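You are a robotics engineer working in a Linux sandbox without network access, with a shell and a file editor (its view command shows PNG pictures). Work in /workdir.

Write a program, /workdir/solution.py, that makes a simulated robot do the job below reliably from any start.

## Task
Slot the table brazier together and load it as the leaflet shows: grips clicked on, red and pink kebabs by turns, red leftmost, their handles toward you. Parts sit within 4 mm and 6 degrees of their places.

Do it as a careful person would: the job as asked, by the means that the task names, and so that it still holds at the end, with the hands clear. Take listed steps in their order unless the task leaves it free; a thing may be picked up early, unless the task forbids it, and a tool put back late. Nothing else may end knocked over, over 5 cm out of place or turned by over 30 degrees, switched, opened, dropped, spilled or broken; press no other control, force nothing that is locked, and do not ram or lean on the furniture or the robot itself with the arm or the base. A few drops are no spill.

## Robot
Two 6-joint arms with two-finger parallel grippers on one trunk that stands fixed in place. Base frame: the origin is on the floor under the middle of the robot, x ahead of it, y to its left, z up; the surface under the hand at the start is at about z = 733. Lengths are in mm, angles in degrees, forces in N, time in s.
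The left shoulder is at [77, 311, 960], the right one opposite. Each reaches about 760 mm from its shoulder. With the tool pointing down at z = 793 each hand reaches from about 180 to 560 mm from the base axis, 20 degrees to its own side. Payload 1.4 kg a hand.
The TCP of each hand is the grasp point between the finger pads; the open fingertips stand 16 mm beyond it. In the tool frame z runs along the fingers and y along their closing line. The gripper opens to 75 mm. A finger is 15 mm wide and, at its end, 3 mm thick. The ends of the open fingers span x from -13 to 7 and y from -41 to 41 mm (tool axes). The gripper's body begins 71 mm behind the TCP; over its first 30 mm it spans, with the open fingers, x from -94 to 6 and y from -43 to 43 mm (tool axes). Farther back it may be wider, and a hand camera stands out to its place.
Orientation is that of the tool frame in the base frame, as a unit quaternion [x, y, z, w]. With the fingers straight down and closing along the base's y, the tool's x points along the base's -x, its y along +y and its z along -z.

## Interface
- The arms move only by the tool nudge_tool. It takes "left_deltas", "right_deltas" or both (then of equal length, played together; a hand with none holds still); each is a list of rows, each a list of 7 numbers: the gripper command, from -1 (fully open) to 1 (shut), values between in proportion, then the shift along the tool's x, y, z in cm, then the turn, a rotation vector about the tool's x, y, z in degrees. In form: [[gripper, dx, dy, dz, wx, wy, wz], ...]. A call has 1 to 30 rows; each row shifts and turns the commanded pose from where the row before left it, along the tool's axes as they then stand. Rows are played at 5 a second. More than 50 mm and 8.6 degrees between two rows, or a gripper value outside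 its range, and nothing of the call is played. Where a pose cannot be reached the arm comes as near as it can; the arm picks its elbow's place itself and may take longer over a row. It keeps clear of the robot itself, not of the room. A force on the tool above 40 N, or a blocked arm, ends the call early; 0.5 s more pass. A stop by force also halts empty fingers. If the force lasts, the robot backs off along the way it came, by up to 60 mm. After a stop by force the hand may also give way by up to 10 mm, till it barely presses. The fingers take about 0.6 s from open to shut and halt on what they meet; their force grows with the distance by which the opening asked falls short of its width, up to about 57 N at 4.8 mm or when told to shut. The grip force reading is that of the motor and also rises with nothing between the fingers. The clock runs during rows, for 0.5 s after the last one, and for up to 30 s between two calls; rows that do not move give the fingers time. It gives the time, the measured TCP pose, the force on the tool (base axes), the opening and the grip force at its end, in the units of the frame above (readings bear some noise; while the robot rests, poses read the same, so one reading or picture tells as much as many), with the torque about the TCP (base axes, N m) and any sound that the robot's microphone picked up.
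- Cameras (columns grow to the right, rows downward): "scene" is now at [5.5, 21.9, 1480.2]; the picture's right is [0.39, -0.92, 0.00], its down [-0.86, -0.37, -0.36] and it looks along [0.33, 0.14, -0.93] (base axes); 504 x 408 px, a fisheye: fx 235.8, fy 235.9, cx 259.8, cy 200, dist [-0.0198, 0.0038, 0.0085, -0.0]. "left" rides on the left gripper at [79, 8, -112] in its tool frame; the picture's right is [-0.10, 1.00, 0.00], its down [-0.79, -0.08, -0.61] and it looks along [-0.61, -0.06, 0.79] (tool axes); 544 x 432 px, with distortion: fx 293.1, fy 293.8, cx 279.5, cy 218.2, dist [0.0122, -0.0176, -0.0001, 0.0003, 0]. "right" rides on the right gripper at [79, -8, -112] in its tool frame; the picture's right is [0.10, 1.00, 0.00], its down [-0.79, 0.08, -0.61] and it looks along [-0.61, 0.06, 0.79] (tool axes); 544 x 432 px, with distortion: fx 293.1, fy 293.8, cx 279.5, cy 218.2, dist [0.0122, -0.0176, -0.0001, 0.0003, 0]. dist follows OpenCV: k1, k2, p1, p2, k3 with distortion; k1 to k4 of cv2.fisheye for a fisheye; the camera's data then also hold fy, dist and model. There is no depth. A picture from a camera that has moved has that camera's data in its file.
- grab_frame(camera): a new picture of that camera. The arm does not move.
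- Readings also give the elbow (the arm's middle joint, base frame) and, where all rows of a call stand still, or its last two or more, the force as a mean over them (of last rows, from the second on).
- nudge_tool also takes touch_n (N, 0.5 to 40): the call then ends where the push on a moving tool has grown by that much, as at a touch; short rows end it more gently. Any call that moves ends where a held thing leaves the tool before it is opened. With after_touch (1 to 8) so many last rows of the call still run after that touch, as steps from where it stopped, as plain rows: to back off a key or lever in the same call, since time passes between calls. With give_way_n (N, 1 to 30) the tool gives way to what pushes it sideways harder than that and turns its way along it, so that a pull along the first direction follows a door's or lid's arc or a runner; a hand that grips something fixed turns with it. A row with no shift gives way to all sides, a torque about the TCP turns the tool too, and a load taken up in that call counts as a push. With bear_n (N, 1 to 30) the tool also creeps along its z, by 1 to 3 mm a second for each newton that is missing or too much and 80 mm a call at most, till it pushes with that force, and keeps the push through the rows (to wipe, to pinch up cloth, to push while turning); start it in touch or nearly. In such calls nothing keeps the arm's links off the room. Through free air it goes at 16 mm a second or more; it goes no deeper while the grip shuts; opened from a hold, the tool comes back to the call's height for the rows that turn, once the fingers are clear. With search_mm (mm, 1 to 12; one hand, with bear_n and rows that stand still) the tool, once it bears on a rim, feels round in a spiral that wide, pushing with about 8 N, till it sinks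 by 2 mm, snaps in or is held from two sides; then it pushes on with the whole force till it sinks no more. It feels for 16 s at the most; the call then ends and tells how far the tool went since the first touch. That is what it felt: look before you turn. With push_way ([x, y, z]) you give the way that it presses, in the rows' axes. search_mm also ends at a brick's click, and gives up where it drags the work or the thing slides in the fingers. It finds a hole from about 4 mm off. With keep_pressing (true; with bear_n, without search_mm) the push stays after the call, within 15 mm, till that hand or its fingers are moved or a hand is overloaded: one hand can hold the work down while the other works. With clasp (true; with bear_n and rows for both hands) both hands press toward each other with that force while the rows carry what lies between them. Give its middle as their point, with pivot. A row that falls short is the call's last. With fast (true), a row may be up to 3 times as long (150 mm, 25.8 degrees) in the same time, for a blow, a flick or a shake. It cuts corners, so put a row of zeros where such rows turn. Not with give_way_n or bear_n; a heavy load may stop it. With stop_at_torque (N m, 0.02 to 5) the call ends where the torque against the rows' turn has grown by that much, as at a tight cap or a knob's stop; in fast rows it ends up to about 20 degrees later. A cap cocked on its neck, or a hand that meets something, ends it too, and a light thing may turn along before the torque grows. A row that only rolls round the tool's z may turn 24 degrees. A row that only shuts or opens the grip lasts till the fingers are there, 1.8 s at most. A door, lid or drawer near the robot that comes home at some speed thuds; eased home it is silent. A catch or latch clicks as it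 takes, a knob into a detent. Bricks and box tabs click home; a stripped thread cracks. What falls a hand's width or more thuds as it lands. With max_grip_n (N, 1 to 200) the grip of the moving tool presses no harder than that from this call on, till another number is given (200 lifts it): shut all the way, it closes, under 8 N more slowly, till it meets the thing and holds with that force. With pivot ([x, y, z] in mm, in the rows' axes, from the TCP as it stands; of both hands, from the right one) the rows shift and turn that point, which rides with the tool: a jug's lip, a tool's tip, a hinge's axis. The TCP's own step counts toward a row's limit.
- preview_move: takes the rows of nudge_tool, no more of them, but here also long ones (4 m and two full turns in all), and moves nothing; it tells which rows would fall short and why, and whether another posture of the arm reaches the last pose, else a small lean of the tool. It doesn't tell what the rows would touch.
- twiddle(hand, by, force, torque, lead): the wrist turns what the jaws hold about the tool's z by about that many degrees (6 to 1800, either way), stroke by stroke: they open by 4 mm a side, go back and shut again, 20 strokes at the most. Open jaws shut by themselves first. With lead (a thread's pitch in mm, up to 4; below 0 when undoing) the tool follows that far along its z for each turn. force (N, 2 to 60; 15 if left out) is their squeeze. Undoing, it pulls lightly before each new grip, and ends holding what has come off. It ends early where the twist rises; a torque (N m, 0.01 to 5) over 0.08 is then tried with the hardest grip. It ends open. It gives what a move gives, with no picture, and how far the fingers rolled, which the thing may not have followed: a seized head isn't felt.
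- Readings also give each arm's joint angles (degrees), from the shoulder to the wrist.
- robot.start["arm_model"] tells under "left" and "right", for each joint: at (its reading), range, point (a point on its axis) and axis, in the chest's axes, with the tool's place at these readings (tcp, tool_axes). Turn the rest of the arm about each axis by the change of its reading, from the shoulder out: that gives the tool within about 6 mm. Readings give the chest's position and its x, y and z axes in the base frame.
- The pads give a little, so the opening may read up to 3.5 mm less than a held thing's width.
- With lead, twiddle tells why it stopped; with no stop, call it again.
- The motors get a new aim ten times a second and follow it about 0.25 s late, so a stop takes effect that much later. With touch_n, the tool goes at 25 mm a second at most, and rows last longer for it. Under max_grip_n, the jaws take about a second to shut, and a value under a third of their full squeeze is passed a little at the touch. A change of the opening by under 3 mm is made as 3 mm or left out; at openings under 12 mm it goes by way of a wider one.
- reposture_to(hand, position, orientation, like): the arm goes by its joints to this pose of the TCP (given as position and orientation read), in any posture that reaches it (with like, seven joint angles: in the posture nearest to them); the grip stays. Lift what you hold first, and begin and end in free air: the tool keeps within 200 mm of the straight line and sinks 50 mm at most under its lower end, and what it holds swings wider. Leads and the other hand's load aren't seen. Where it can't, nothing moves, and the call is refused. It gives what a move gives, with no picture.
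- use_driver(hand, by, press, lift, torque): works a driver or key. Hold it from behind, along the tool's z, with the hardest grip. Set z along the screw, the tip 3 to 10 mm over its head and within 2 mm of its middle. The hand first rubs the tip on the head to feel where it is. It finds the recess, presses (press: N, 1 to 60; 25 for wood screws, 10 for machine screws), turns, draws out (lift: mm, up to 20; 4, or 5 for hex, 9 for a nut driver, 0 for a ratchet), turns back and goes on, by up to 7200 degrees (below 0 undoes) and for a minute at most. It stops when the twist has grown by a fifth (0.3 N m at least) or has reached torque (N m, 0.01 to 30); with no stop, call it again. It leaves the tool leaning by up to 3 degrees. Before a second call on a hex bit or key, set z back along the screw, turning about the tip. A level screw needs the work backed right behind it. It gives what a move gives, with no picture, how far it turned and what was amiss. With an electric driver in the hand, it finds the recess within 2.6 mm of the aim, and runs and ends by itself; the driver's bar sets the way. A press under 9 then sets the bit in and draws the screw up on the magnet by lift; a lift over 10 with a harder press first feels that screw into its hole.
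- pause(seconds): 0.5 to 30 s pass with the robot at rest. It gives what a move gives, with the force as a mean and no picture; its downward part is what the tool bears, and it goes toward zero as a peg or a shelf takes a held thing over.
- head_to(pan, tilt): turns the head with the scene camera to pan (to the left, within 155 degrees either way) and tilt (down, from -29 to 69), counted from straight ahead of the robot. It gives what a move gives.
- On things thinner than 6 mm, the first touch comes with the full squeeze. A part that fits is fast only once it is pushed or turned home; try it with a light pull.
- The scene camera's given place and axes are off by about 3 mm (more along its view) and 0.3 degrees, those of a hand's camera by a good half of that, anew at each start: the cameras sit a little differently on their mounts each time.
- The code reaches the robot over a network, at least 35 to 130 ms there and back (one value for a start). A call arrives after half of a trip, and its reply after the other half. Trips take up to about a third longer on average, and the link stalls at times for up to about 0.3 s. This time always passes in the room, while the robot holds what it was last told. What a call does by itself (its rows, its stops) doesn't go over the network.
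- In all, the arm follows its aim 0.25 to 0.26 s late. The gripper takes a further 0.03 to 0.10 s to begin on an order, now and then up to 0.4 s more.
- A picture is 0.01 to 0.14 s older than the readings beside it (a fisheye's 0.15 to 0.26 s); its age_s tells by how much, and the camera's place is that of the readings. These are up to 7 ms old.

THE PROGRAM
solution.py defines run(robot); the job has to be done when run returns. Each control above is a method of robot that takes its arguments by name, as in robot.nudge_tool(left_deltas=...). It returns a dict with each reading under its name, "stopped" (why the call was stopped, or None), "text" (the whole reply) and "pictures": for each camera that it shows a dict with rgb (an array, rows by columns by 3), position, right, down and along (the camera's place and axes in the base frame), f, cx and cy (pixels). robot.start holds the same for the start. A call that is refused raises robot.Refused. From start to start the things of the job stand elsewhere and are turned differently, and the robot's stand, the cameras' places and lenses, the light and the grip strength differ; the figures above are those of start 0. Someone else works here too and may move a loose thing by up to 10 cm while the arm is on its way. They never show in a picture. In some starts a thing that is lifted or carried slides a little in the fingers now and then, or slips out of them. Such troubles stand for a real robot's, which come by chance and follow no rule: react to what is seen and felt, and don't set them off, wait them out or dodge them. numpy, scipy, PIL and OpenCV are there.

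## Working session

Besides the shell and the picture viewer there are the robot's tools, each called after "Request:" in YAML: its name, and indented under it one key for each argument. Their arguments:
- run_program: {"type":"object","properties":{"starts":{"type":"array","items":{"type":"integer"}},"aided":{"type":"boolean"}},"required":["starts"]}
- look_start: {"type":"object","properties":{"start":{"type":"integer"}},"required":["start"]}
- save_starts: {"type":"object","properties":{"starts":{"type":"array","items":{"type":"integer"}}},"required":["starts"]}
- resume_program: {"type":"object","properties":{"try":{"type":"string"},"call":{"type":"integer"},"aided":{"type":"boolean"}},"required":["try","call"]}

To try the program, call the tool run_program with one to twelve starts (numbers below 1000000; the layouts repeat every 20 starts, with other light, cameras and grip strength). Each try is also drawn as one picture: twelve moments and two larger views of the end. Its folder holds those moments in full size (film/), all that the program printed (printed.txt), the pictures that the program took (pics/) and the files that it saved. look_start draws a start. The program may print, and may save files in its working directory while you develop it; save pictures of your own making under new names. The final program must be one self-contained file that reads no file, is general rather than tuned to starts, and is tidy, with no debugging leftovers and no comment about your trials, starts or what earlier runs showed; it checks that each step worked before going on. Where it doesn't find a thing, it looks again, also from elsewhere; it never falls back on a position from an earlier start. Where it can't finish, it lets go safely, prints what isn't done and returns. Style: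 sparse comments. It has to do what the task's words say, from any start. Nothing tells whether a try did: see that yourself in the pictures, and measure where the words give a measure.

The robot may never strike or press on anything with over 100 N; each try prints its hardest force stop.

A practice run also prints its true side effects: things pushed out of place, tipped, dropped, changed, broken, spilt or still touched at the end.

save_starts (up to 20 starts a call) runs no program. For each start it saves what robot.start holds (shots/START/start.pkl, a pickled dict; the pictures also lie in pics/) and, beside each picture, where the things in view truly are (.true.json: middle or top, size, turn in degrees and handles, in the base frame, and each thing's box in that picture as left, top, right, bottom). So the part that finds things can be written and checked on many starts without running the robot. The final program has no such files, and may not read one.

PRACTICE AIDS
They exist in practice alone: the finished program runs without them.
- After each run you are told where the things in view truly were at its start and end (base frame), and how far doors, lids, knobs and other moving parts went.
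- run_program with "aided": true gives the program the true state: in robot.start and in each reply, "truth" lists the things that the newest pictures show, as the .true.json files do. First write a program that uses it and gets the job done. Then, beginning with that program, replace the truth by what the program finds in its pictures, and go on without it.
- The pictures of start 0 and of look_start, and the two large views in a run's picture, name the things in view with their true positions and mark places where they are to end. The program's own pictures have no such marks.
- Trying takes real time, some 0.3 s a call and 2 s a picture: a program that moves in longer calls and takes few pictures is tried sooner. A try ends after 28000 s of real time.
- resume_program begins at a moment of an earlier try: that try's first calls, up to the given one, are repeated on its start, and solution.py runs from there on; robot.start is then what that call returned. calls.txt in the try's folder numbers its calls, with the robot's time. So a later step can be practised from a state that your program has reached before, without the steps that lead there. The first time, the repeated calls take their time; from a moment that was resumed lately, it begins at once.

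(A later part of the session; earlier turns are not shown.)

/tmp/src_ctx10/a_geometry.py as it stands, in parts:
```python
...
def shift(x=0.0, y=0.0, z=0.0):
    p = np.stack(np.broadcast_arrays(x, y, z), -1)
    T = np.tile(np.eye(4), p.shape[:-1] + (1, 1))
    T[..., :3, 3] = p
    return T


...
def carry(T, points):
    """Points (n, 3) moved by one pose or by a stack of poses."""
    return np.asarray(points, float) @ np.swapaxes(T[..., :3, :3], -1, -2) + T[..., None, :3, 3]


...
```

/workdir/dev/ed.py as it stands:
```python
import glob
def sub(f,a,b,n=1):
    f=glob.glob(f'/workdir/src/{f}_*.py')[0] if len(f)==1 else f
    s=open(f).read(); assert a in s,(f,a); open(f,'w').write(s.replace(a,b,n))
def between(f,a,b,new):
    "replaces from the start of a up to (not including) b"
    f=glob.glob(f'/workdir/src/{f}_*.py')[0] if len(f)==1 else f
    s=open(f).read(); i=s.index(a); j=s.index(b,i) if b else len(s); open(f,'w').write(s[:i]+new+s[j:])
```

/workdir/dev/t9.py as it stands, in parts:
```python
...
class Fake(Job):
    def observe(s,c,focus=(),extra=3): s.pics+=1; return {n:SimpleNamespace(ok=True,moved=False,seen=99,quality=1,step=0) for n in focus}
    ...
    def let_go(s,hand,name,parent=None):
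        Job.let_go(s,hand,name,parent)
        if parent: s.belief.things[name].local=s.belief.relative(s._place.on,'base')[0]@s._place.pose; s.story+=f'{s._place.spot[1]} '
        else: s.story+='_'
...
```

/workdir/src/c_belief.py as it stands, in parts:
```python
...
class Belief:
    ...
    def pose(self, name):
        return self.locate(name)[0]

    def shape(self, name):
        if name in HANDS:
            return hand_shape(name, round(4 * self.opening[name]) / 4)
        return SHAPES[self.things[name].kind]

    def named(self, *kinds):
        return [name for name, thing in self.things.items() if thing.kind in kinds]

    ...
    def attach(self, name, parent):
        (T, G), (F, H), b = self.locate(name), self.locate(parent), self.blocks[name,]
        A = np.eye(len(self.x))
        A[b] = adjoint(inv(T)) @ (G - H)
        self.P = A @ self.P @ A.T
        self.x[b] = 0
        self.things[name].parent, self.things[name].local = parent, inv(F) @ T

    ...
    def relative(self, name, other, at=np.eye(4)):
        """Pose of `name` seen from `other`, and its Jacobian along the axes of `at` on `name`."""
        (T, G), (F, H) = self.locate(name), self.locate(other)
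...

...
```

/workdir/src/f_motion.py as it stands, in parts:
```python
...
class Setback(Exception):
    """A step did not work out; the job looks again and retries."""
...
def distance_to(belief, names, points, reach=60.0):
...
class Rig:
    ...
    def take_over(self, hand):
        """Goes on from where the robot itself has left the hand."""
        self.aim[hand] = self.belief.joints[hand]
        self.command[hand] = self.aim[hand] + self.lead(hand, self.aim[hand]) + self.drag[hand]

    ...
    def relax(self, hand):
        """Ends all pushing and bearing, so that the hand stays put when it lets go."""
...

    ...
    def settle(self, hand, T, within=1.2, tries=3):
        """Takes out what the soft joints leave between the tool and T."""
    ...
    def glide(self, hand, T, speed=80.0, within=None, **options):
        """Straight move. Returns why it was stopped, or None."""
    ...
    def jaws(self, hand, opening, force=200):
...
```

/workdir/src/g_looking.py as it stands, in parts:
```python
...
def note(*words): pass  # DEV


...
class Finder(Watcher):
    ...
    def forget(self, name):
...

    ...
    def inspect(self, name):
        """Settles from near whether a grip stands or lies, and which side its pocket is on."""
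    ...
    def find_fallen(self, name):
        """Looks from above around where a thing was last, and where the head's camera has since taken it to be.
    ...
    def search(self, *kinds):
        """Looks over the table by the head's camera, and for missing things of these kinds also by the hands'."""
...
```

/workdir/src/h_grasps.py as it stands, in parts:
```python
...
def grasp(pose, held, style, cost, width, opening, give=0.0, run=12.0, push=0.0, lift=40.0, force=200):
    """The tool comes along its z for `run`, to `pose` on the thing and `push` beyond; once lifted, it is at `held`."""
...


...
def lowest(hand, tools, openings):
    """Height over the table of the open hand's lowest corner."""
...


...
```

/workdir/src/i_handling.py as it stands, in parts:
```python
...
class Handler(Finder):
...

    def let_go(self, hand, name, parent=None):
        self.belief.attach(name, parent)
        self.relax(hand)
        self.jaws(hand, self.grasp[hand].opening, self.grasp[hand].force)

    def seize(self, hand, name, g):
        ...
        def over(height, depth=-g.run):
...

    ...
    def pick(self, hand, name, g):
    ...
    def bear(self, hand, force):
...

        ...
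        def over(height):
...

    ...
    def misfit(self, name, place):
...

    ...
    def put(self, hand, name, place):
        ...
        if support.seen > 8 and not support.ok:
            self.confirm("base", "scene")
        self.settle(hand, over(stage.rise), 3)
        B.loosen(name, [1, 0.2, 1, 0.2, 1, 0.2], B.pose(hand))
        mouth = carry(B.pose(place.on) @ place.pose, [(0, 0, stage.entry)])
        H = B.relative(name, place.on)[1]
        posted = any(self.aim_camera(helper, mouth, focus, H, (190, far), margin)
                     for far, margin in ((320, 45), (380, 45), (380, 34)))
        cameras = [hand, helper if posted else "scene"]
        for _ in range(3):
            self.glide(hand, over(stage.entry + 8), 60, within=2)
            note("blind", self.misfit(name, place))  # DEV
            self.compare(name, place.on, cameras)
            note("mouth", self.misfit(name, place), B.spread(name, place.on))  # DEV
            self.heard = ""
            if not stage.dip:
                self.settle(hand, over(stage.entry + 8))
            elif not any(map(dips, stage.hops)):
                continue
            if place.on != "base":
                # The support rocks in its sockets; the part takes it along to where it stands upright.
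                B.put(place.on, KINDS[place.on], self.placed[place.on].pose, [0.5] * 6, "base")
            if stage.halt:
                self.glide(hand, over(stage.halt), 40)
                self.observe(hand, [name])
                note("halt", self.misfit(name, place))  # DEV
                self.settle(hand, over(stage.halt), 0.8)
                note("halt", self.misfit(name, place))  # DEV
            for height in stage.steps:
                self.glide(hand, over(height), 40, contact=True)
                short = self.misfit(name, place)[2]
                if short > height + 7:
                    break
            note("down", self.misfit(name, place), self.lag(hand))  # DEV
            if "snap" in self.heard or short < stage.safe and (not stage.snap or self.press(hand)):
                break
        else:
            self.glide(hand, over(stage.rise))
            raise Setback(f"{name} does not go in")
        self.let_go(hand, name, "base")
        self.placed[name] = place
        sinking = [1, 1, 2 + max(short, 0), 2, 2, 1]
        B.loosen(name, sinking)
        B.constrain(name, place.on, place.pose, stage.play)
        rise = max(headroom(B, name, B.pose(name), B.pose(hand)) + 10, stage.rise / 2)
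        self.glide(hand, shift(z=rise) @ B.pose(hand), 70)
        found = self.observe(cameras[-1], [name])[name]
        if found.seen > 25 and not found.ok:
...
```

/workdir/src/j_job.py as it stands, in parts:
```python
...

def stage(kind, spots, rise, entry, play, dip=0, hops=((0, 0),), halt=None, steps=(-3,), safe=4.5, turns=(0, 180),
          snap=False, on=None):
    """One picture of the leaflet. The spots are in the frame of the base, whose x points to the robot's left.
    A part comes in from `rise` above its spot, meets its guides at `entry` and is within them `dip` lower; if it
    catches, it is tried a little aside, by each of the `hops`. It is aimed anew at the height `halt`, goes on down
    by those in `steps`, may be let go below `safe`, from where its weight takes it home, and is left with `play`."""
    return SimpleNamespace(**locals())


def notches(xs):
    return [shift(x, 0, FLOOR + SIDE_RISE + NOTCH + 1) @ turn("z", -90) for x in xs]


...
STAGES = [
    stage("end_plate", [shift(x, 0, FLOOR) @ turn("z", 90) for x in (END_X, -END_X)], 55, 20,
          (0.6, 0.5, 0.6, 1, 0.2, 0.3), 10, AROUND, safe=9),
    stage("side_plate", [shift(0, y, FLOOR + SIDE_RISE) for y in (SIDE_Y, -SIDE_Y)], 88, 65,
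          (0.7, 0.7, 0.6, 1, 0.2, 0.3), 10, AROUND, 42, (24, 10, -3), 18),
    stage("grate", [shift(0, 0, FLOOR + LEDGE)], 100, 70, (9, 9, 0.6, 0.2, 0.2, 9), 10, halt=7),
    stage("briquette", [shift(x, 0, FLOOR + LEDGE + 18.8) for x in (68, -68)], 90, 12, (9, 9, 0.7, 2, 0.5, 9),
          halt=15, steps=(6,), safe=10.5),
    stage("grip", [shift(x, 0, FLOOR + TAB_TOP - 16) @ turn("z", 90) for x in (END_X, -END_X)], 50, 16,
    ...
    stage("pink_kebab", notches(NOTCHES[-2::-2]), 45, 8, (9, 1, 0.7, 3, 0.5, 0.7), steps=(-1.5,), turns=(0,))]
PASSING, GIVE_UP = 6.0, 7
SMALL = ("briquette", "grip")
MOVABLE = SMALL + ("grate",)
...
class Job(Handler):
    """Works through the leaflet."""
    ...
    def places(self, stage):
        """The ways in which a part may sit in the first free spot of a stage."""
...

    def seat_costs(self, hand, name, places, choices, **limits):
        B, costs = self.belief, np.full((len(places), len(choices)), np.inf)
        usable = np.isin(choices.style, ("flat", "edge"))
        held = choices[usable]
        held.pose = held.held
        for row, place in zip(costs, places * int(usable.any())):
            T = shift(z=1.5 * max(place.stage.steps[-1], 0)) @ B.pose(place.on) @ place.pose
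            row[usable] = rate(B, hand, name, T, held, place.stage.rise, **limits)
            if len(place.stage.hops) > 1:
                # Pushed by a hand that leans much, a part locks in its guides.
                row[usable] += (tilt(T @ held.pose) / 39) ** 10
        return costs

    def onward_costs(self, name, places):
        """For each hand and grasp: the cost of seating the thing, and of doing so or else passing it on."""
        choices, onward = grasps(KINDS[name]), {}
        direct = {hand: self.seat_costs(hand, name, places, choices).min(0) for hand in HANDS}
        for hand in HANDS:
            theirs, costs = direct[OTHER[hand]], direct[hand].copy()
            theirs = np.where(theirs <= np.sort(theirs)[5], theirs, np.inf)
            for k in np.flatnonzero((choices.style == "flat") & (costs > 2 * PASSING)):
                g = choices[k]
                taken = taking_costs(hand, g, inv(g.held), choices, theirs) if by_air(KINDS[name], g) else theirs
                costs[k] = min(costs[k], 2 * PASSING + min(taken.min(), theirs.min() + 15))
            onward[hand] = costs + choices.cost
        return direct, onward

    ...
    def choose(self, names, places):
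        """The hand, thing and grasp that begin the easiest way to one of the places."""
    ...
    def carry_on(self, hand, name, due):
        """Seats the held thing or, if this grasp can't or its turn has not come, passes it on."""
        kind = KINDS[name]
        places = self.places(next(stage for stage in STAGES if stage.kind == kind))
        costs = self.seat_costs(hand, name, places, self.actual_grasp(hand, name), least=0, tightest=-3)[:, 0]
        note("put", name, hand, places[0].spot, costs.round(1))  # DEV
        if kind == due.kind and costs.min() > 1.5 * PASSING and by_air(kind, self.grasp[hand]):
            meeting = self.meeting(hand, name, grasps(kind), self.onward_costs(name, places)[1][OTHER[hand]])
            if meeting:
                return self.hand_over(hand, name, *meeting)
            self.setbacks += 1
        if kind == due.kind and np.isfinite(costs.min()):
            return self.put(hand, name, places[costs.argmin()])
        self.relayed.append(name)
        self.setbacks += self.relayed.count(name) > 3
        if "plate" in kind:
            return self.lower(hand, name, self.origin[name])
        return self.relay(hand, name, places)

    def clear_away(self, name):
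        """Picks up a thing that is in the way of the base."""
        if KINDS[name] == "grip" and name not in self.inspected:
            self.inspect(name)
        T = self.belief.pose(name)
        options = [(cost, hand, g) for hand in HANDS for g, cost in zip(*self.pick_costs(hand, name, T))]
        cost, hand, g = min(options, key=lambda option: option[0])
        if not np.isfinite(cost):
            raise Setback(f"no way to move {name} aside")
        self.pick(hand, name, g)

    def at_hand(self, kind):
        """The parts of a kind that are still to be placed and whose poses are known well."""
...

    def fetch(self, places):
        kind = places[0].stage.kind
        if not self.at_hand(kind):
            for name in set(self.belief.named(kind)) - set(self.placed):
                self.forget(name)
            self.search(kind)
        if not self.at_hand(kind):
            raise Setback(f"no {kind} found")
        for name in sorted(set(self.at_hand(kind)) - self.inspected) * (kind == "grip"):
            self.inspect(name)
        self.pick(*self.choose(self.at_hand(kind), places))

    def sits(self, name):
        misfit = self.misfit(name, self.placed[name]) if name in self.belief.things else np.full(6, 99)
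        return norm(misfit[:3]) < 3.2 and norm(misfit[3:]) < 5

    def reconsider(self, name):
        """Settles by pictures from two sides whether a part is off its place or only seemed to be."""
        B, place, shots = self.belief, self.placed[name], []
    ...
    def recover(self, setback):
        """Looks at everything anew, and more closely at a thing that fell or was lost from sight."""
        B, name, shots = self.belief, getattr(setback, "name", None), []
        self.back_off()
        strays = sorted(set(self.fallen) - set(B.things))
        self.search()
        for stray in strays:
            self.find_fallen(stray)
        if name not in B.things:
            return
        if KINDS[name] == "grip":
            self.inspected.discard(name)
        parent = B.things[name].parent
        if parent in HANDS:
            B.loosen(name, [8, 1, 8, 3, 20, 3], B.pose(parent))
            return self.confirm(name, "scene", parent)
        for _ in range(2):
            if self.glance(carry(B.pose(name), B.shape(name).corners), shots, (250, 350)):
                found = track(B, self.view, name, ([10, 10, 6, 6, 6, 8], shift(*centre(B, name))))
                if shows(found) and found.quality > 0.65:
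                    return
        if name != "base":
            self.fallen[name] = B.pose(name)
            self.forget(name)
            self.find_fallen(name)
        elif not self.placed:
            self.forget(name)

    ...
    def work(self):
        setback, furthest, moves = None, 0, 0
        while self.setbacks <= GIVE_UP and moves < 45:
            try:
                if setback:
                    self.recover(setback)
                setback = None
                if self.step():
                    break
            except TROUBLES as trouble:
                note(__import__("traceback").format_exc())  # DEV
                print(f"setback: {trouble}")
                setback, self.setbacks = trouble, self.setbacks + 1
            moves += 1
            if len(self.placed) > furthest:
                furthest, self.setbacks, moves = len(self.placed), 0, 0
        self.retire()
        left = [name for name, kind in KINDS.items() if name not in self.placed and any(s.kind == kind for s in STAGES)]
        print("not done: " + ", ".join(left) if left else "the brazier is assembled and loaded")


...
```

```bash
cd /workdir/dev; python3 - <<'EOF'
from ed import *
sub('f','''        self.aim[hand] = self.belief.joints[hand]
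        self.command[hand] = self.aim[hand] + self.lead''','''        self.aim[hand], self.trim[hand] = self.belief.joints[hand], np.zeros(6)
        self.command[hand] = self.aim[hand] + self.lead''')
sub('i','''    def let_go(self, hand, name, parent=None):
        self.belief.attach(name, parent)
        self.relax(hand)
        self.jaws(hand, self.grasp[hand].opening, self.grasp[hand].force)
''','''    def let_go(self, hand, name, parent=None, resting=True):
        self.belief.attach(name, parent)
        if resting:
            self.relax(hand)
        self.jaws(hand, self.grasp[hand].opening, self.grasp[hand].force)
        self.trim[hand] = np.zeros(6)
''')
sub('i','''        cameras = [hand, helper if posted else "scene"]
        for _ in range(3):
''','''        cameras, trim = [hand, helper if posted else "scene"], self.trim[hand]
        for _ in range(3):
            self.trim[hand] = trim
''')
between('i','            if stage.halt:','            note("down"','''            halt = max(stage.halt, stage.rails - lowest(hand, over(0)[None], np.array([40.0]))[0])
            if stage.halt:
                self.glide(hand, over(halt), 40)
                self.observe(hand, [name])
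                note("halt", halt, self.misfit(name, place))  # DEV
                self.settle(hand, over(halt), 0.8)
                note("halt", self.misfit(name, place))  # DEV
            for height in stage.steps:
                self.glide(hand, over(height), 40, contact=True)
                if self.misfit(name, place)[2] > height + 7:
                    break
            short = self.misfit(name, place)[2]
''')
sub('i','self.let_go(hand, name, "base")','self.let_go(hand, name, "base", bool(stage.steps))')
between('j','def stage(','def notches','''def stage(kind, spots, rise, entry, play, dip=0, hops=((0, 0),), halt=0, steps=(-3,), safe=4.5, turns=(0, 180),
          snap=False, on=None, rails=0):
    """One picture of the leaflet. The spots are in the frame of the base, whose x points to the robot's left.
    A part comes in from `rise` above its spot, meets its guides at `entry` and is within them `dip` lower; if it
    catches, it is tried a little aside, by each of the `hops`. It is aimed anew at the height `halt`, with the
    fingertips no lower than `rails` over the table, and goes on down by the heights in `steps`. It may be let go
    below `safe`, from where its weight takes it home, and is left with `play`."""
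    return SimpleNamespace(**locals())


''')
sub('j','halt=15, steps=(6,), safe=10.5),','halt=2, steps=(), safe=14, rails=FLOOR + LEDGE + 15),')
sub('j','T = shift(z=1.5 * max(place.stage.steps[-1], 0)) @','T = shift(z=9 * bool(place.stage.rails)) @')
sub('j','''        for hand in HANDS:
            if B.pressing[hand]:
                self.bear(hand, 0.0)
''','''        for hand in HANDS:
            self.trim[hand] = np.zeros(6)
            if B.pressing[hand]:
                self.bear(hand, 0.0)
''')
EOF
grep -n "halt\|steps" ../src/*.py *.py | grep -v "^t[0-9]*.py.*steps=" | cut -c1-160; cat t9.py; cat mock.py 2>/dev/null | head -120
```

```text
../src/d_vision.py:143:    """Annealed random search for steps that lay the edges on the picture's; the best few that differ."""
../src/e_search.py:179:    """Improves poses by ever finer random steps. Returns the best ones that differ."""
../src/e_search.py:196:        steps = rng.normal(size=(len(seeds), 6)) * freedom * np.repeat((scale, 1.3 * scale / radius / DEG), 3)
../src/e_search.py:198:        steps = pivots @ from_vector(steps * rng.uniform(0.2, 1, (len(seeds), 1))) @ inv(pivots)
../src/e_search.py:199:        poses = np.vstack([poses[best], steps @ seeds])
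../src/f_motion.py:174:        """Sends the steps between commanded motor angles as rows. Returns why the move was stopped, or None."""
../src/f_motion.py:179:        steps = to_vector(inv(poses[:-1]) @ poses[1:]) * (0.1, 0.1, 0.1, 1, 1, 1)
../src/f_motion.py:180:        rows = np.c_[np.full(len(steps), 1 - self.asked[hand] / 37.5), steps].tolist()
../src/f_motion.py:208:        steps = np.ones(int(rows[-1]) + 1)
../src/f_motion.py:209:        if len(steps) > 2:
../src/f_motion.py:210:            steps = np.r_[0.5, steps, 0.4]
../src/f_motion.py:211:        marks = np.r_[0, np.cumsum(steps), steps.sum()] * rows[-1] / steps.sum()
../src/i_handling.py:238:            halt = max(stage.halt, stage.rails - lowest(hand, over(0)[None], np.array([40.0]))[0])
../src/i_handling.py:239:            if stage.halt:
../src/i_handling.py:240:                self.glide(hand, over(halt), 40)
../src/i_handling.py:242:                note("halt", halt, self.misfit(name, place))  # DEV
../src/i_handling.py:243:                self.settle(hand, over(halt), 0.8)
../src/i_handling.py:244:                note("halt", self.misfit(name, place))  # DEV
../src/i_handling.py:245:            for height in stage.steps:
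../src/i_handling.py:256:        self.let_go(hand, name, "base", bool(stage.steps))
../src/j_job.py:6:def stage(kind, spots, rise, entry, play, dip=0, hops=((0, 0),), halt=0, steps=(-3,), safe=4.5, turns=(0, 180),
../src/j_job.py:10:    catches, it is tried a little aside, by each of the `hops`. It is aimed anew at the height `halt`, with the
../src/j_job.py:11:    fingertips no lower than `rails` over the table, and goes on down by the heights in `steps`. It may be let go
../src/j_job.py:27:    stage("grate", [shift(0, 0, FLOOR + LEDGE)], 100, 70, (9, 9, 0.6, 0.2, 0.2, 9), 10, halt=7),
../src/j_job.py:29:          halt=2, steps=(), safe=14, rails=FLOOR + LEDGE + 15),
../src/j_job.py:32:    stage("red_kebab", notches(NOTCHES[::-2]), 45, 8, (9, 1, 0.7, 3, 0.5, 0.7), steps=(-1.5,), turns=(0,)),
../src/j_job.py:33:    stage("pink_kebab", notches(NOTCHES[-2::-2]), 45, 8, (9, 1, 0.7, 3, 0.5, 0.7), steps=(-1.5,), turns=(0,))]
driver.py:11:    steps=0; doom=None; tested=set(); dice=np.random.default_rng(int(os.getcwd().split('start')[-1])+1000*int(os.getcwd().split('/')[-1][:3]))
driver.py:14:        Dev.steps+=1
driver.py:15:        if Dev.steps>STEPS: raise KeyboardInterrupt
# whole job on the kinematic mock
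from mock import *
import i_handling,j_job
from j_job import *
D=truths(); V='-v' in sys.argv
class Fake(Job):
    def observe(s,c,focus=(),extra=3): s.pics+=1; return {n:SimpleNamespace(ok=True,moved=False,seen=99,quality=1,step=0) for n in focus}
    def close_on(s,hand,name,g):
        s.robot.w[hand]=g.width; s.asked[hand]=g.width; s.grasp[hand]=g; s.belief.put(name,s.belief.things[name].kind,inv(g.held),[.1]*6,hand); s.story+=hand[0].upper(); return True
    def lead(s,hand,j): return j*0
    def aim_camera(s,*a,**k): return False
    view=None
    def check(s): pass
    def press(s,h): return True
    def let_go(s,hand,name,parent=None):
        Job.let_go(s,hand,name,parent)
        if parent: s.belief.things[name].local=s.belief.relative(s._place.on,'base')[0]@s._place.pose; s.story+=f'{s._place.spot[1]} '
        else: s.story+='_'
    def put(s,hand,name,place): s._place=place; Job.put(s,hand,name,place)
if V: i_handling.note=j_job.note=lambda *a:print('>>',*a) if a[0] in('choose','put','relay','slide') else None
for s in [int(a) for a in sys.argv[1:] if a[0]!='-']:
    R=Fake(Mock(s)); B=R.belief; truth_things(B,D[s]); R.pics=0; R.story=''; t=time.time(); R.calibrated=set(HANDS); R.inspected=set(B.things)
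    try:
        for k in HANDS: R.park(k)
        for k in range(70):
            if R.step(): break
        else: R.story+='LOOP'
    except Exception as e:
        R.story+=f' !!{e!r}'
        if V:
            from t12 import why
            P=next(filter(None,map(R.places,STAGES))); k=P[0].stage.kind
            for h in HANDS:
                for n in R.at_hand(k):
                    if not B.things[n].parent: print('pick',n); why(B,h,n,B.pose(n),grasps_at(h,k,B.pose(n)),top=3)
                for p in P: print('seat'); why(B,h,n,B.pose('base')@p.pose,grasps(k),p.stage.rise,4)
    print(s,B.pose('base')[:2,3],round(wrap(heading(B.pose('base'))-90,180)),R.story,f'calls {R.robot.n} pics {R.pics} {time.time()-t:.0f}s',flush=True)
# kinematic stand-in for the robot: rows are played exactly, pictures are not looked at
from hook import *
import hook,re
def truths():
    D={}
    for l in open('/workdir/truths.txt'):
        if l.startswith('---'): cur=int(l.split()[1]); D[cur]=[]; continue
        m=re.match(r'\s+(.*?) \[(.*?)\] \[(.*?)\] (\S+) (\S+)',l)
        D[cur].append(dict(name=m[1],centre=eval(m[2]),size=eval(m[3]),yaw=float(m[4]),tilt=float(m[5])))
    return D
class Mock:
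    Refused=RuntimeError
    def __init__(s,start):
        s.start=pickle.load(open(f'/workdir/shots/{start}/start.pkl','rb')); s.n=0; s.rows=0
        s.T={h:tool_of(s.start,h) for h in HANDS}; s.w={h:75. for h in HANDS}; s.width=lambda h:0
    def reply(s):
        r=dict(stopped=None,text='',clock=s.rows/5)
        for h in HANDS:
            r.update({h+'_position':s.T[h][:3,3].copy(),h+'_orientation':Rotation.from_matrix(s.T[h][:3,:3]).as_quat(),h+'_grip_width':s.w[h],h+'_wrist_force':[0,0,0],h+'_gripper_force':0})
        return r
    def nudge_tool(s,**kw):
        s.n+=1
        for h in HANDS:
            for r in kw.get(h+'_deltas',[]):
                v=np.array(r[1:])*(10,10,10,1,1,1); assert norm(v[:3])<=50 and norm(v[3:])<=8.6,v
                s.T[h]=s.T[h]@from_vector(v); s.w[h]=max((1-r[0])*37.5,s.width(h)); s.rows+=1
        return s.reply()
    def head_to(s,**kw): s.n+=1; return s.reply()
    def pause(s,**kw): s.n+=1; return s.reply()
```

```bash
cd /workdir/dev; python3 - <<'EOF'
from ed import *
sub('j','''PASSING, GIVE_UP = 6.0, 7
''','''PARTS = [stage.kind for stage in STAGES]
PASSING, GIVE_UP = 6.0, 7
''')
sub('j','''        left = [name for name, kind in KINDS.items() if name not in self.placed and any(s.kind == kind for s in STAGES)]
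''','''        left = [name for name, kind in KINDS.items() if kind in PARTS and name not in self.placed]
''')
sub('j','''    def seat_costs(self''','''    def strays(self):
        """The parts that lie loose on or in the brazier."""
        B = self.belief
        loose = [name for name in B.named(*PARTS) if name not in self.placed and B.things[name].parent not in HANDS]
        points = {name: carry(B.relative(name, "base")[0], B.shape(name).skin) for name in loose}
        return [name for name in loose if (np.abs(points[name][:, :2]) < (140, 92)).all(1).any()]

    def is_free(self, place):
        path = shift(z=np.arange(0, place.stage.rise, 5)) @ self.belief.pose(place.on) @ place.pose
        return distance_to(self.belief, self.strays(), carry(path, SHAPES[place.stage.kind].skin), 5).min() > 4

    def seat_costs(self''')
sub('j','''        if kind == due.kind and costs.min() > 1.5 * PASSING and by_air''','''        ready = kind == due.kind and self.is_free(places[0])
        if ready and costs.min() > 1.5 * PASSING and by_air''')
sub('j','''        if kind == due.kind and np.isfinite(costs.min()):''','''        if ready and np.isfinite(costs.min()):''')
sub('j','''if this grasp can't or its turn has not come, passes it on''','''if this grasp can't or its place is not ready for it, passes it on''')
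sub('j','''that is in the way of the base."""''','''that is in the way."""''')
between('j','    def fetch(self','    def sits(','''    def fetch(self, places):
        """Picks up a part for the places; what lies loose in the brazier comes first."""
        kind = places[0].stage.kind
        for name in self.strays():
            if KINDS[name] != kind:
                return self.clear_away(name)
        if not self.at_hand(kind):
            for name in set(self.belief.named(kind)) - set(self.placed):
                self.forget(name)
            self.search(kind)
        if not self.at_hand(kind):
            raise Setback(f"no {kind} found")
        for name in sorted(set(self.at_hand(kind)) - self.inspected) * (kind == "grip"):
            self.inspect(name)
        names = self.at_hand(kind)
        self.pick(*self.choose([name for name in names if name in self.strays()] or names, places))

''')
sub('j','''        strays = sorted(set(self.fallen) - set(B.things))
        self.search()
        for stray in strays:
            self.find_fallen(stray)
''','''        dropped = sorted(set(self.fallen) - set(B.things))
        self.search()
        for other in dropped:
            self.find_fallen(other)
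''')
sub('/workdir/dev/t9.py',"def let_go(s,hand,name,parent=None):\n        Job.let_go(s,hand,name,parent)","def let_go(s,hand,name,parent=None,resting=True):\n        Job.let_go(s,hand,name,parent,resting)")
EOF
sed -n 1,200p ../src/e_search.py
```

```text
from d_vision import *  # DEV


# ---------------------------------------------------------------- search

BRASS, BARS = ANY, ANY + 1
PALETTE = np.vstack([COLOURS[:ANY] @ METRIC, (-0.25, -0.1, 0.03)])
DECK = np.array([152.0, 412.0, 895.0])
GROUNDS = dict(tray=[WHITE], leaflet=[WHITE, DARK, BARS, BRASS], rack=[BRASS],
               side_plate=[DARK, BARS, BRASS, BROWN, WHITE],
               **dict.fromkeys(("base", "grate", "end_plate", "briquette"), [DARK, BARS, BRASS]))
TILTS = dict(grip=(0, 90), end_plate=(0, 92, 99), side_plate=(0, 90))
FLIPS = dict(end_plate=95, side_plate=75)
RAISED = dict(red_kebab=5, pink_kebab=5, base=4, racked_sides=RACK_FLOOR)


def slab(xs, ys, zs, colour):
    return np.array(list(itertools.product(xs, ys, zs)), float), colour


OUTLINES = {kind: [solid for solid in shape.solids if solid[1] != ANY] for kind, shape in SHAPES.items()}
OUTLINES.update(leaflet=OUTLINES["leaflet"][:1], grate=[slab((-114, 114), (-59, 59), (0, 4), BARS)],
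                side_plate=[slab((-140, 140), (-1.5, 1.5), (0, 72), BRASS)],
                racked_sides=[slab((-140, 140), (y - 1.5, y + 1.5), (0, 72), BRASS) for y in (0, RACK_PITCH)])


def square(size):
    return np.ones((size, size), np.uint8)


def ramp(value, low, high):
    return np.clip((value - low) / (high - low), 0, 1)


def table_spots(front, height):
    return np.column_stack(grid(np.arange(front, 840, 5.0), np.arange(-550, 590, 5.0), height))


def paint(mask, view, points):
    uv = view.project(points[points[:, 2] > 15])
    if len(uv) > 2:
        cv2.fillConvexPoly(mask, cv2.convexHull(np.clip(uv, -2000, 2000).round().astype(np.int32)), 1)


def silhouette(belief, view, camera, names, grow):
    mask = np.zeros(view.size[::-1], np.uint8)
    for name in names:
        T, s = inv(camera) @ belief.pose(name), belief.shape(name)
        for _, skin in s.hulls[:s.body if name == view.camera else None]:
            paint(mask, view, carry(T, skin))
    return cv2.dilate(mask, square(2 * grow + 1))


class Snapshot:
    """A picture sorted by colour, with the place that it was taken from."""

    def __init__(self, belief, view):
        self.view, self.pose, self.joints = view, belief.pose(view.key), dict(belief.joints)
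        self.hidden = self.mask(belief, HANDS, 4)
        self.paint(self.hidden, np.column_stack(grid((0, DECK[0]), np.linspace(-DECK[1], DECK[1], 9), DECK[2])))
        for hand in set(HANDS) - {view.camera}:
            for ball, radius in zip(arm_spheres(hand, belief.pose(hand)), ARM_RADII):
                self.paint(self.hidden, ball + np.vstack([np.eye(3), -np.eye(3)]) * radius * 1.2)
        features = view.features - self.wood(self.hidden | self.mask(belief, belief.things))
        light = features[..., 0].copy()
        features[..., 0] = np.clip(light, -0.7, 0.2)
        miss = norm((features[..., None, :] - PALETTE) / (0.2, 0.3, 0.2)) ** 2
        odds = np.exp((miss.min(-1, keepdims=True) - miss) / 2)
        like = list(np.moveaxis(odds / odds.sum(-1, keepdims=True), -1, 0))
        like[DARK] = np.maximum(like[DARK] + like[WHITE] * ramp(light, -0.05, -0.25), ramp(light, -0.45, -0.6) / 2)
        reach = 2 * int(view.focal[0] * 14 / (self.pose[2, 3] - TABLE)) + 1
        like[WHITE] = cv2.morphologyEx(like[WHITE], cv2.MORPH_CLOSE, square(reach + 4))
        _, hue, saturation = np.moveaxis(cv2.blur(features, (3, 3)), -1, 0)
        like[BRASS] = ramp(light, -0.05, -0.18) * ramp(hue, 0.16, 0.04) * ramp(np.abs(saturation), 0.4, 0.25)
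        like[BRASS] -= cv2.morphologyEx(like[BRASS], cv2.MORPH_OPEN, square(4 * reach))
        stripes = cv2.blur(np.abs(light - cv2.blur(light, (reach // 2 | 1,) * 2)), (reach, reach))
        like.append(ramp(stripes, 0.05, 0.15) * (cv2.blur(light, (reach, reach)) < -0.3))
        self.like, self.smooth = np.dstack(like).astype(np.float32), cv2.GaussianBlur(view.features, (0, 0), 0.8)

    def wood(self, covered):
        """The colour of the bare table, as it varies over the picture."""
        features, table = self.view.features, np.zeros_like(covered)
        for y in range(-520, 560, 120):
            self.paint(table, np.column_stack(grid(np.linspace(220, 800, 6), (y, y + 120), TABLE)))
        bare = table > covered
        ground = features[bare] if bare.sum() > 100 else features.reshape(-1, 3)
        wood = np.median(ground[ground[:, 2] >= np.median(ground[:, 2])], 0)
        size = int(self.view.focal[0] * 170 / (self.pose[2, 3] - TABLE))
        for scale in (4 * size, size, size, size):
            weight = (bare * np.exp(-norm((features - wood - (0.08, 0, 0)) / (0.25, 0.2, 0.2)) ** 2) + 1e-4)[..., None]
            sums = np.dstack([weight * np.where(weight > 1e-3, features, wood), weight]).astype(np.float32)
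            sums = cv2.blur(cv2.blur(sums, (scale, scale)), (scale, scale))
            wood = sums[..., :3] / sums[..., 3:]
        return wood

    def lookup(self, image, points, outside=0, channel=slice(None)):
        local = carry(inv(self.pose).astype(points.dtype), points)
        uv = np.clip(self.view.project(local) + 1.5, 0, self.view.size + 1).astype(int)
        return np.pad(image, ((1, 1), (1, 1), (0, 0)), constant_values=outside)[uv[..., 1], uv[..., 0], channel]

    def paint(self, mask, points):
        paint(mask, self.view, carry(inv(self.pose), points))

    def mask(self, belief, names, grow=1):
        return silhouette(belief, self.view, self.pose, names, grow)

    def evidence(self, belief, backdrops=()):
        """For each pixel and colour: 1 where it shows, -1 where it doesn't, 0 where known things leave it open."""
        out = 2 * self.like - 1
        for name in set(belief.things) - set(backdrops):
            kind, colours = belief.things[name].kind, range(BARS + 1)
            covered = self.mask(belief, [name], 2 if kind in GROUNDS else 1) > 0
            out[covered] = np.maximum(out[covered], 0) * ~np.isin(colours, GROUNDS.get(kind, colours))
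        out[self.hidden > 0] = 0
        return out


@functools.lru_cache
def faces(kind, count):
    """Points spread evenly over a thing's faces, with the outward area and the colour that each stands for."""
    triangles = [(points[simplex], plane[:3], colour) for points, colour in OUTLINES[kind]
                 for convex in [ConvexHull(points)] for simplex, plane in zip(convex.simplices, convex.equations)]
    corners, normals, colours = map(np.array, zip(*triangles))
    areas = np.cumsum(norm(np.cross(corners[:, 1] - corners[:, 0], corners[:, 2] - corners[:, 0])) / 2)
    k = np.searchsorted(areas, (np.arange(count) + 0.5) / count * areas[-1])
    shares = np.diff(np.sort(np.outer(np.arange(count), (0.7549, 0.5698)) % 1), prepend=0, append=1)
    return np.einsum("ni,nij->nj", shares, corners[k]), normals[k] * areas[-1] / count, colours[k]


def coverage(shots, kind, poses, count, size=1.0):
    """Area of the thing that lies on its colours less the area that does not, and the whole area, over all views."""
    points, areas, colours = faces(kind, count)
    middle = points.mean(0)
    X = carry(poses, middle + size * (points - middle)).astype(np.float32)
    score = whole = 0
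    for shot, evidence in shots:
        facing = np.maximum(unit(carry(inv(poses), shot.pose[None, :3, 3])[:, 0] - middle) @ areas.T, 0) * size ** 2
        score, whole = score + (facing * shot.lookup(evidence, X, channel=colours)).sum(1), whole + facing.sum(1)
    return score, whole


def outline_match(shots, kind, poses, reach):
    """Length of the thing's outline that lies on edges of the pictures, with the thing's colour inside."""
    s, total = SHAPES[kind].samples.astype(np.float32), 0
    s, poses = s[::len(s) // 150 + 1], poses.astype(np.float32)
    for shot, evidence in shots:
        rays = unit(carry(inv(poses), shot.pose[None, :3, 3])[:, 0] - SHAPES[kind].middle).astype(np.float32)
        a, b = rays @ s[:, 6:9].T, rays @ s[:, 9:12].T
        k, i = np.nonzero((a > 0) != (b > 0))
        out = np.abs(b[k, i, None]) * s[i, 6:9] + np.abs(a[k, i, None]) * s[i, 9:12]
        inner, outer = (np.einsum("nij,nj->ni", poses[k, :3, :3], s[i, :3] + side * unit(out)) + poses[k, :3, 3]
                        for side in (-reach, reach))
        step = np.tanh(norm(shot.lookup(shot.smooth, outer) - shot.lookup(shot.smooth, inner)) / 0.3)
        own = shot.lookup(evidence, inner, channel=s[i, 15].astype(int)) > 0
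        total = total + np.bincount(k, step * own * s[i, 14] * norm(np.cross(rays[k], s[i, 3:6])), len(poses))
    return total


def outline(kind):
    """The corners of a thing's coloured parts, and their middle."""
    corners = np.vstack([points for points, _ in OUTLINES[kind]])
    return corners, (corners.min(0) + corners.max(0)) / 2


def scatter(belief, shots, kind, turns, rng, near=None):
    """Poses with the given turns and any heading: around a point, else where the pictures show the thing's colour."""
    middle = outline(kind)[1]
    spots = table_spots(belief.front, TABLE + RAISED.get(kind, 0) + middle[2])
    if near is None:
        shown = sum(shot.lookup(evidence, spots, channel=OUTLINES[kind][-1][1]) for shot, evidence in shots)
        odds = np.maximum(shown.astype(float), 0) ** 2 + 1e-6
    else:
        odds = np.exp(-(norm((spots - near)[:, :2]) / 110) ** 2) + 1e-9
    spots = spots[rng.choice(len(spots), len(turns), p=odds / odds.sum())]
    return shift(*spots.T) @ turn("z", rng.uniform(0, 360, len(turns))) @ turns @ shift(*-middle)


def anneal(belief, kind, poses, rest, rate, rng, free):
    """Improves poses by ever finer random steps. Returns the best ones that differ."""
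    corners, middle = outline(kind)
    radius, freedom = norm(corners - middle).max(), np.array([1, 1, free, free, free, 1])
    box = np.array(list(itertools.product(*zip(corners.min(0), corners.max(0)))))
    for scale in (20, 14, 10, 7, 5, 3.5, 2.5, 1.5, 1):
        poses = rest(poses)
        x, y, _ = carry(poses, [middle])[:, 0].T
        score = rate(poses, scale) * (x > belief.front) * (np.abs(y - 20) < 570)
        order, marks, best = np.argsort(-score), carry(poses, box), []
        while len(order) and len(best) < (1 + 3 * free) * (30 if scale > 7 else 10):
            best.append(order[0])
            order = order[norm(marks[order] - marks[order[0]]).max(1) > 20]
        if scale == 1:
            return poses[[k for k in best if score[k] >= 0.6 * score[best[0]]] or best[:1]]
        seeds = poses[np.repeat(best, 12 + 150 // np.arange(2, len(best) + 2))]
        if kind in FLIPS and scale > 3:
            seeds[::4] = seeds[::4] @ shift(z=FLIPS[kind]) @ turn("y", 180)
        steps = rng.normal(size=(len(seeds), 6)) * freedom * np.repeat((scale, 1.3 * scale / radius / DEG), 3)
        pivots = shift(*carry(seeds, [middle])[:, 0].T)
        steps = pivots @ from_vector(steps * rng.uniform(0.2, 1, (len(seeds), 1))) @ inv(pivots)
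        poses = np.vstack([poses[best], steps @ seeds])
```

```bash
cd /workdir/dev; sed -n 200,401p ../src/e_search.py; cat ../runs/051_start109/printed.txt; python3 mont.py 051_start109 279-296 3 -c 3 -s 0.8 2>&1 | tail -2; ls ../runs/051_start109/pics | grep png | tail -32 | tr '\n' ' '; cat mont.py
```

```text
def propose(belief, shot, kind, rng):
    """Poses on the table in which a thing best explains the picture, each with the share of it that shows."""
    shots = [(shot, shot.evidence(belief))]

    def rest(poses):
        return shift(z=TABLE + RAISED.get(kind, 0) - carry(poses, outline(kind)[0])[..., 2].min(1)) @ poses

    def rate(poses, scale):
        score, whole = coverage(shots, kind, poses, 120 if scale > 7 else 400)
        if kind in ("briquette", "grip"):
            return 1.45 * score - 0.45 * coverage(shots, kind, poses, 120, 1.8)[0]
        return score * (score / whole) ** (2 * (kind == "racked_sides"))

    poses = scatter(belief, shots, kind, turn("x", rng.choice(TILTS.get(kind, [0]), 3000)), rng)
    poses = anneal(belief, kind, poses, rest, rate, rng, False)
    return [(T, fill) for T, fill in zip(poses, np.divide(*coverage(shots, kind, poses, 400))) if fill > 0.1]


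def cells(points):
    return points[..., :2] / 2 + (0, 400)


def relief(belief, names):
    """A map of the heights of the named things over the table."""
    heights = np.zeros((800, 500), np.float32)
    solids = [carry(belief.pose(name), corners) for name in names for corners, _ in belief.shape(name).solids]
    for corners in sorted(solids, key=lambda corners: corners[:, 2].max()):
        pixels = cv2.convexHull(cells(corners).round().astype(np.int32))
        cv2.fillConvexPoly(heights, pixels, max(corners[:, 2].max() - TABLE, 0.1))
    return heights


def fallen_evidence(belief, shot):
    """The evidence for a thing that may lie in the brazier or on the rack."""
    evidence = shot.evidence(belief, ("base", "grate", "rack"))
    # Within the dark brazier, a thing shows by its smooth faces and by edges that are not the brazier's own.
    for name in belief.named("base", "side_plate", "end_plate"):
        evidence[cv2.morphologyEx(shot.mask(belief, [name], 0), cv2.MORPH_GRADIENT, square(9)) > 0, DARK] = 0
    grain = cv2.erode(cv2.blur(np.hypot(*np.gradient(shot.smooth[..., 0])), (5, 5)), square(7))
    evidence[..., DARK] -= 1.3 * np.maximum(evidence[..., DARK], 0) * ramp(grain, 0.02, 0.036)
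    # Bare metal mirrors the room, so it may have any colour but that of the known things.
    evidence[..., BRASS] = (shot.hidden | shot.mask(belief, set(belief.things) - {"base", "rack"}, 3)) == 0
    return evidence


def propose_leaning(belief, snapshots, kind, rng, near=None):
    """Poses of any slant in which a thing's outline fits the pictures. It is low over the table or, if it has
    fallen near a point, lies on whatever is there."""
    fallen, count = near is not None, 16000
    shots = [(shot, fallen_evidence(belief, shot) if fallen else shot.evidence(belief, ["leaflet"]))
             for shot in snapshots]
    heights = relief(belief, set(belief.things) - {"leaflet"} if fallen else ())
    points = SHAPES[kind].skin if fallen else outline(kind)[0]

    def rest(poses):
        X = carry(poses, points[::len(points) // 200 + 1])
        low = (X[..., 2] - TABLE - np.maximum(sample(heights, cells(X)) - 5, 0)).min(1)
        lift = low if len(poses) < count else rng.normal(0, 15, count)
        return shift(z=np.clip(lift, 0, 8 if fallen else 30) - low) @ poses

    def rate(poses, scale):
        fill = np.divide(*coverage(shots, kind, poses, 120))
        reach = np.clip(scale / 2, 2, 10 if "plate" in kind else 4)
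        return outline_match(shots, kind, poses, reach) * ramp(fill, -0.2 * fallen, 0.8)

    roll, pitch = rng.normal(0, rng.choice((0, 8, 25), (2, count)))
    turns = turn("y", pitch * fallen) @ turn("x", rng.choice(TILTS.get(kind, [0]), count) + roll)
    poses = anneal(belief, kind, scatter(belief, shots, kind, turns, rng, near), rest, rate, rng, True)
    # A briquette is the same on each of its six faces; how a kebab is rolled hardly shows.
    roll = np.arctan2(poses[:, 2, 1], poses[:, 2, 2]) / DEG
    return poses @ turn("x", wrap(roll, 60) - roll if kind == "briquette" else -roll * ("kebab" in kind))


def is_gone(belief, shot, name):
    """Whether the picture speaks against the thing's believed place more than for it."""
    shots = [(shot, shot.evidence(belief, [name]))]
    score, whole = coverage(shots, belief.things[name].kind, belief.pose(name)[None], 400)
    FILLS.append(f"{name}:{score[0] / whole[0]:.2f}")  # DEV
    return score[0] < -0.1 * whole[0]
FILLS=[]  # DEV


def enter(belief, name, kind, T, far=5.0, leaning=False):
    """Puts a thing into the belief at a pose that is good to about `far`."""
    belief.put(name, kind, T, [0.01] * 6)
    angle = far / SHAPES[kind].radius / DEG
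    sigma = [far, far, far, angle, angle, angle] if leaning else [far, far, 0.5, 0.3, 0.3, angle]
    belief.loosen(name, sigma, shift(*carry(T, [SHAPES[kind].middle])[0]))


def lay(belief, name, kind, T):
    """Enters a thing found on the table, or the rack with its two side plates. Returns the names to check."""
    if kind != "racked_sides":
        enter(belief, name, kind, T)
        return [name]
    if heading(T) > 0:
        T = T @ shift(0, RACK_PITCH) @ turn("z", 180)
    enter(belief, "rack", "rack", shift(z=-RACK_FLOOR) @ T, 14)
    names = ["side_plate1", "side_plate2"]
    for k, name in enumerate(names):
        belief.put(name, "side_plate", shift(0, k * RACK_PITCH, RACK_FLOOR), [3, 0.7, 0.5, 1, 0.2, 0.4], "rack")
        belief.attach(name, None)
    return names


def adopt_best(belief, trials):
    """Makes the belief the one with the best score. Returns that score."""
    score, best = max(trials, key=lambda trial: trial[0], default=(0.0, belief))
    vars(belief).update(vars(best))
    return score


def adopt(belief, view, name, kind, candidates):
    """Enters a thing at the candidate pose whose edges agree best with the picture. Returns whether any did."""
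    trials = []
    for T, fill in candidates:
        trial = copy.deepcopy(belief)
        score = fill + fit(trial, view, lay(trial, name, kind, T), 0.45).quality
        trials += [(score, trial)] * int(score > 0.85)
        if score > 1.4:
            break
    return adopt_best(belief, trials) > 0


def spot(belief, shot, name, kind, rng):
    return adopt(belief, shot.view, name, kind, propose(belief, shot, kind, rng)[:4])


def recall(belief, shots, name):
    """Fits a thing in earlier pictures of the hands' cameras. Returns the share of its edges that agree."""
    now, fits = belief.joints, []
    for shot in [shot for shot in shots[::-1] if shot.view.camera in HANDS] * 2:
        belief.joints = shot.joints
        fits.append(fit(belief, shot.view, [name], 0.5))
    belief.joints, fits = now, fits[len(fits) // 2:]
    return sum(f.quality * f.seen for f in fits) / (sum(f.seen for f in fits) + 10)


def place_leaning(belief, shots, name, kind, rng, near=None, likely=()):
    """Enters a thing at the likely or proposed pose whose edges agree best with the pictures. Returns how well."""
    belief.things.pop(name, None)
    trials = []
    for T in [*likely, *propose_leaning(belief, shots, kind, rng, near)[:4]]:
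        trial = copy.deepcopy(belief)
        enter(trial, name, kind, T, 5, True)
        trials.append((recall(trial, shots, name), trial))
        TRIALS.append((trial.pose(name), trials[-1][0]))  # DEV
        if trials[-1][0] > (0.55 if near is None else 0.75):
            break
    return adopt_best(belief, trials)
TRIALS=[]  # DEV


def place_end_plates(belief, shots, names, rng):
    """Enters the end plates, each in turn with the other one known. Returns how well each agrees."""
    agreement = dict.fromkeys(names, 0.0)
    for name in names * len(names):
        if agreement[name] < 0.55:
            agreement[name] = place_leaning(belief, shots, name, "end_plate", rng)
    return agreement


def pocket_side(belief, shot, name):
    """Above 0 if a grip's pocket, or the seams round it, show on the side where it is believed to be, else below."""
    T = inv(shot.pose) @ belief.pose(name)
    _, front, top = unit(inv(T)[:3, 3] - (0, 0, 13))

    def patch(xs, ys, zs):
        points = np.stack(np.meshgrid(xs, ys, zs, indexing="ij"), -1).squeeze()
        return sample(shot.view.log, shot.view.project(carry(T, points))).mean(-1).T

    def seams(face):
        return np.ptp(face[:15, 13:26].mean(0)) + np.ptp(face[:15, -26:-13].mean(0)) + np.ptp(face[23:34].mean(1))

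    face = patch(np.arange(-25, 25.1, 0.5), 6.1 * np.sign(front), np.arange(2, 24.1, 0.5))
    end = patch(np.arange(-11, 11.1), np.arange(-5, 5.1, 0.5), 13 + 12.6 * np.sign(top)).mean(1)
    mouth = ramp(min(end[:7].max(), end[-7:].max()) - end[5:-5].min(), 0.3, 1)
    return ramp(abs(front), 0.3, 0.7) * (seams(face) - seams(face[::-1])) - top * mouth


def settle_grip(belief, shots, name):
    """Enters a grip standing or lying, whichever the pictures bear out. Returns whether they leave no doubt."""
    T, trials = belief.pose(name), []
    low = carry(T, SHAPES["grip"].corners)[:, 2].min()
    standing = shift(*carry(T, [(0, 0, 13)])[0, :2], low if low > TABLE + 3 else TABLE) @ turn("z", heading(T))
    for rest in (standing, standing @ shift(0, 13, 6.1) @ turn("x", 90)):
        trial = copy.deepcopy(belief)
        enter(trial, name, "grip", rest, 6)
        agreement = recall(trial, shots, name)
        pocket = np.mean([pocket_side(trial, shot, name) for shot in shots])
        score = agreement + min(abs(pocket), 0.5) / 3
        trials.append(SimpleNamespace(pose=trial.pose(name), score=score, pocket=pocket))
    best = max(trials, key=lambda trial: trial.score)
    GRIPS[:] = [(round(t.score, 2), round(t.pocket, 2)) for t in trials]  # DEV
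    lead = abs(trials[0].score - trials[1].score)
    if best.score < 0.5 or lead < 0.12 or best is trials[1] and abs(best.pocket) < 0.2:
        return False
    enter(belief, name, "grip", best.pose @ shift(z=26) @ turn("y", 180) if best.pocket < -0.2 else best.pose, 1.5)
    return True
GRIPS=[]  # DEV
setback: end_plate2 did not come along
end_plate2 has slipped out of the fingers
setback: the move was stopped
side_plate1 has slipped out of the fingers
setback: no way to take a side_plate to its place
setback: no way to take a side_plate to its place
setback: no way to take a side_plate to its place
setback: no way to take a side_plate to its place
setback: no way to take a side_plate to its place
setback: no way to take a side_plate to its place
setback: no way to take a side_plate to its place
setback: no way to take a side_plate to its place
not done: grate, side_plate1, red_kebab1, red_kebab2, red_kebab3, pink_kebab1, pink_kebab2, pink_kebab3, briquette1, briquette2, grip1, grip2
236_right.png 244_right.png 246_right.png 250_right.png 251_left.png 261_left.png 266_left.png 273_left.png 279_scene.png 283_left.png 285_left.png 287_left.png 290_left.png 292_left.png 295_left.png 304_left.png 306_left.png 309_left.png 310_right.png 323_right.png 327_scene.png 329_scene.png 331_scene.png 335_left.png 337_left.png 340_scene.png 342_scene.png 344_scene.png 346_scene.png 348_scene.png 350_scene.png 352_scene.png # montage of a run's own pictures: RUN n1 n2 ... [-c cols] [-s scale]
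import sys,glob,cv2,numpy as np
a=sys.argv[1:]; c=4; s=0.7
if '-c' in a: i=a.index('-c'); c=int(a[i+1]); del a[i:i+2]
if '-s' in a: i=a.index('-s'); s=float(a[i+1]); del a[i:i+2]
run=glob.glob(f'/workdir/runs/{a[0]}*')[0]; fs=sorted(glob.glob(run+'/pics/*.png'),key=lambda f:int(f.split('/')[-1].split('_')[0]))
num=lambda f:int(f.split('/')[-1].split('_')[0])
sel=[]
for x in a[1:]:
    lo,hi=(x.split('-')*2)[:2]; sel+=[f for f in fs if int(lo)<=num(f)<=int(hi)]
ims=[]
for f in sel:
    im=cv2.resize(cv2.imread(f),(int(544*s),int(432*s)),interpolation=cv2.INTER_AREA); cv2.putText(im,f.split('/')[-1][:-4],(4,14),0,0.5,(0,255,255),1); ims.append(im)
while len(ims)%c: ims.append(ims[0]*0)
cv2.imwrite('/workdir/v/o.png',np.vstack([np.hstack(ims[i:i+c]) for i in range(0,len(ims),c)]))
```

```bash
cd /workdir/dev; python3 mont.py 051_start109 279-295 335-337 -c 3 -s 0.9
```

```text
(no output)
```

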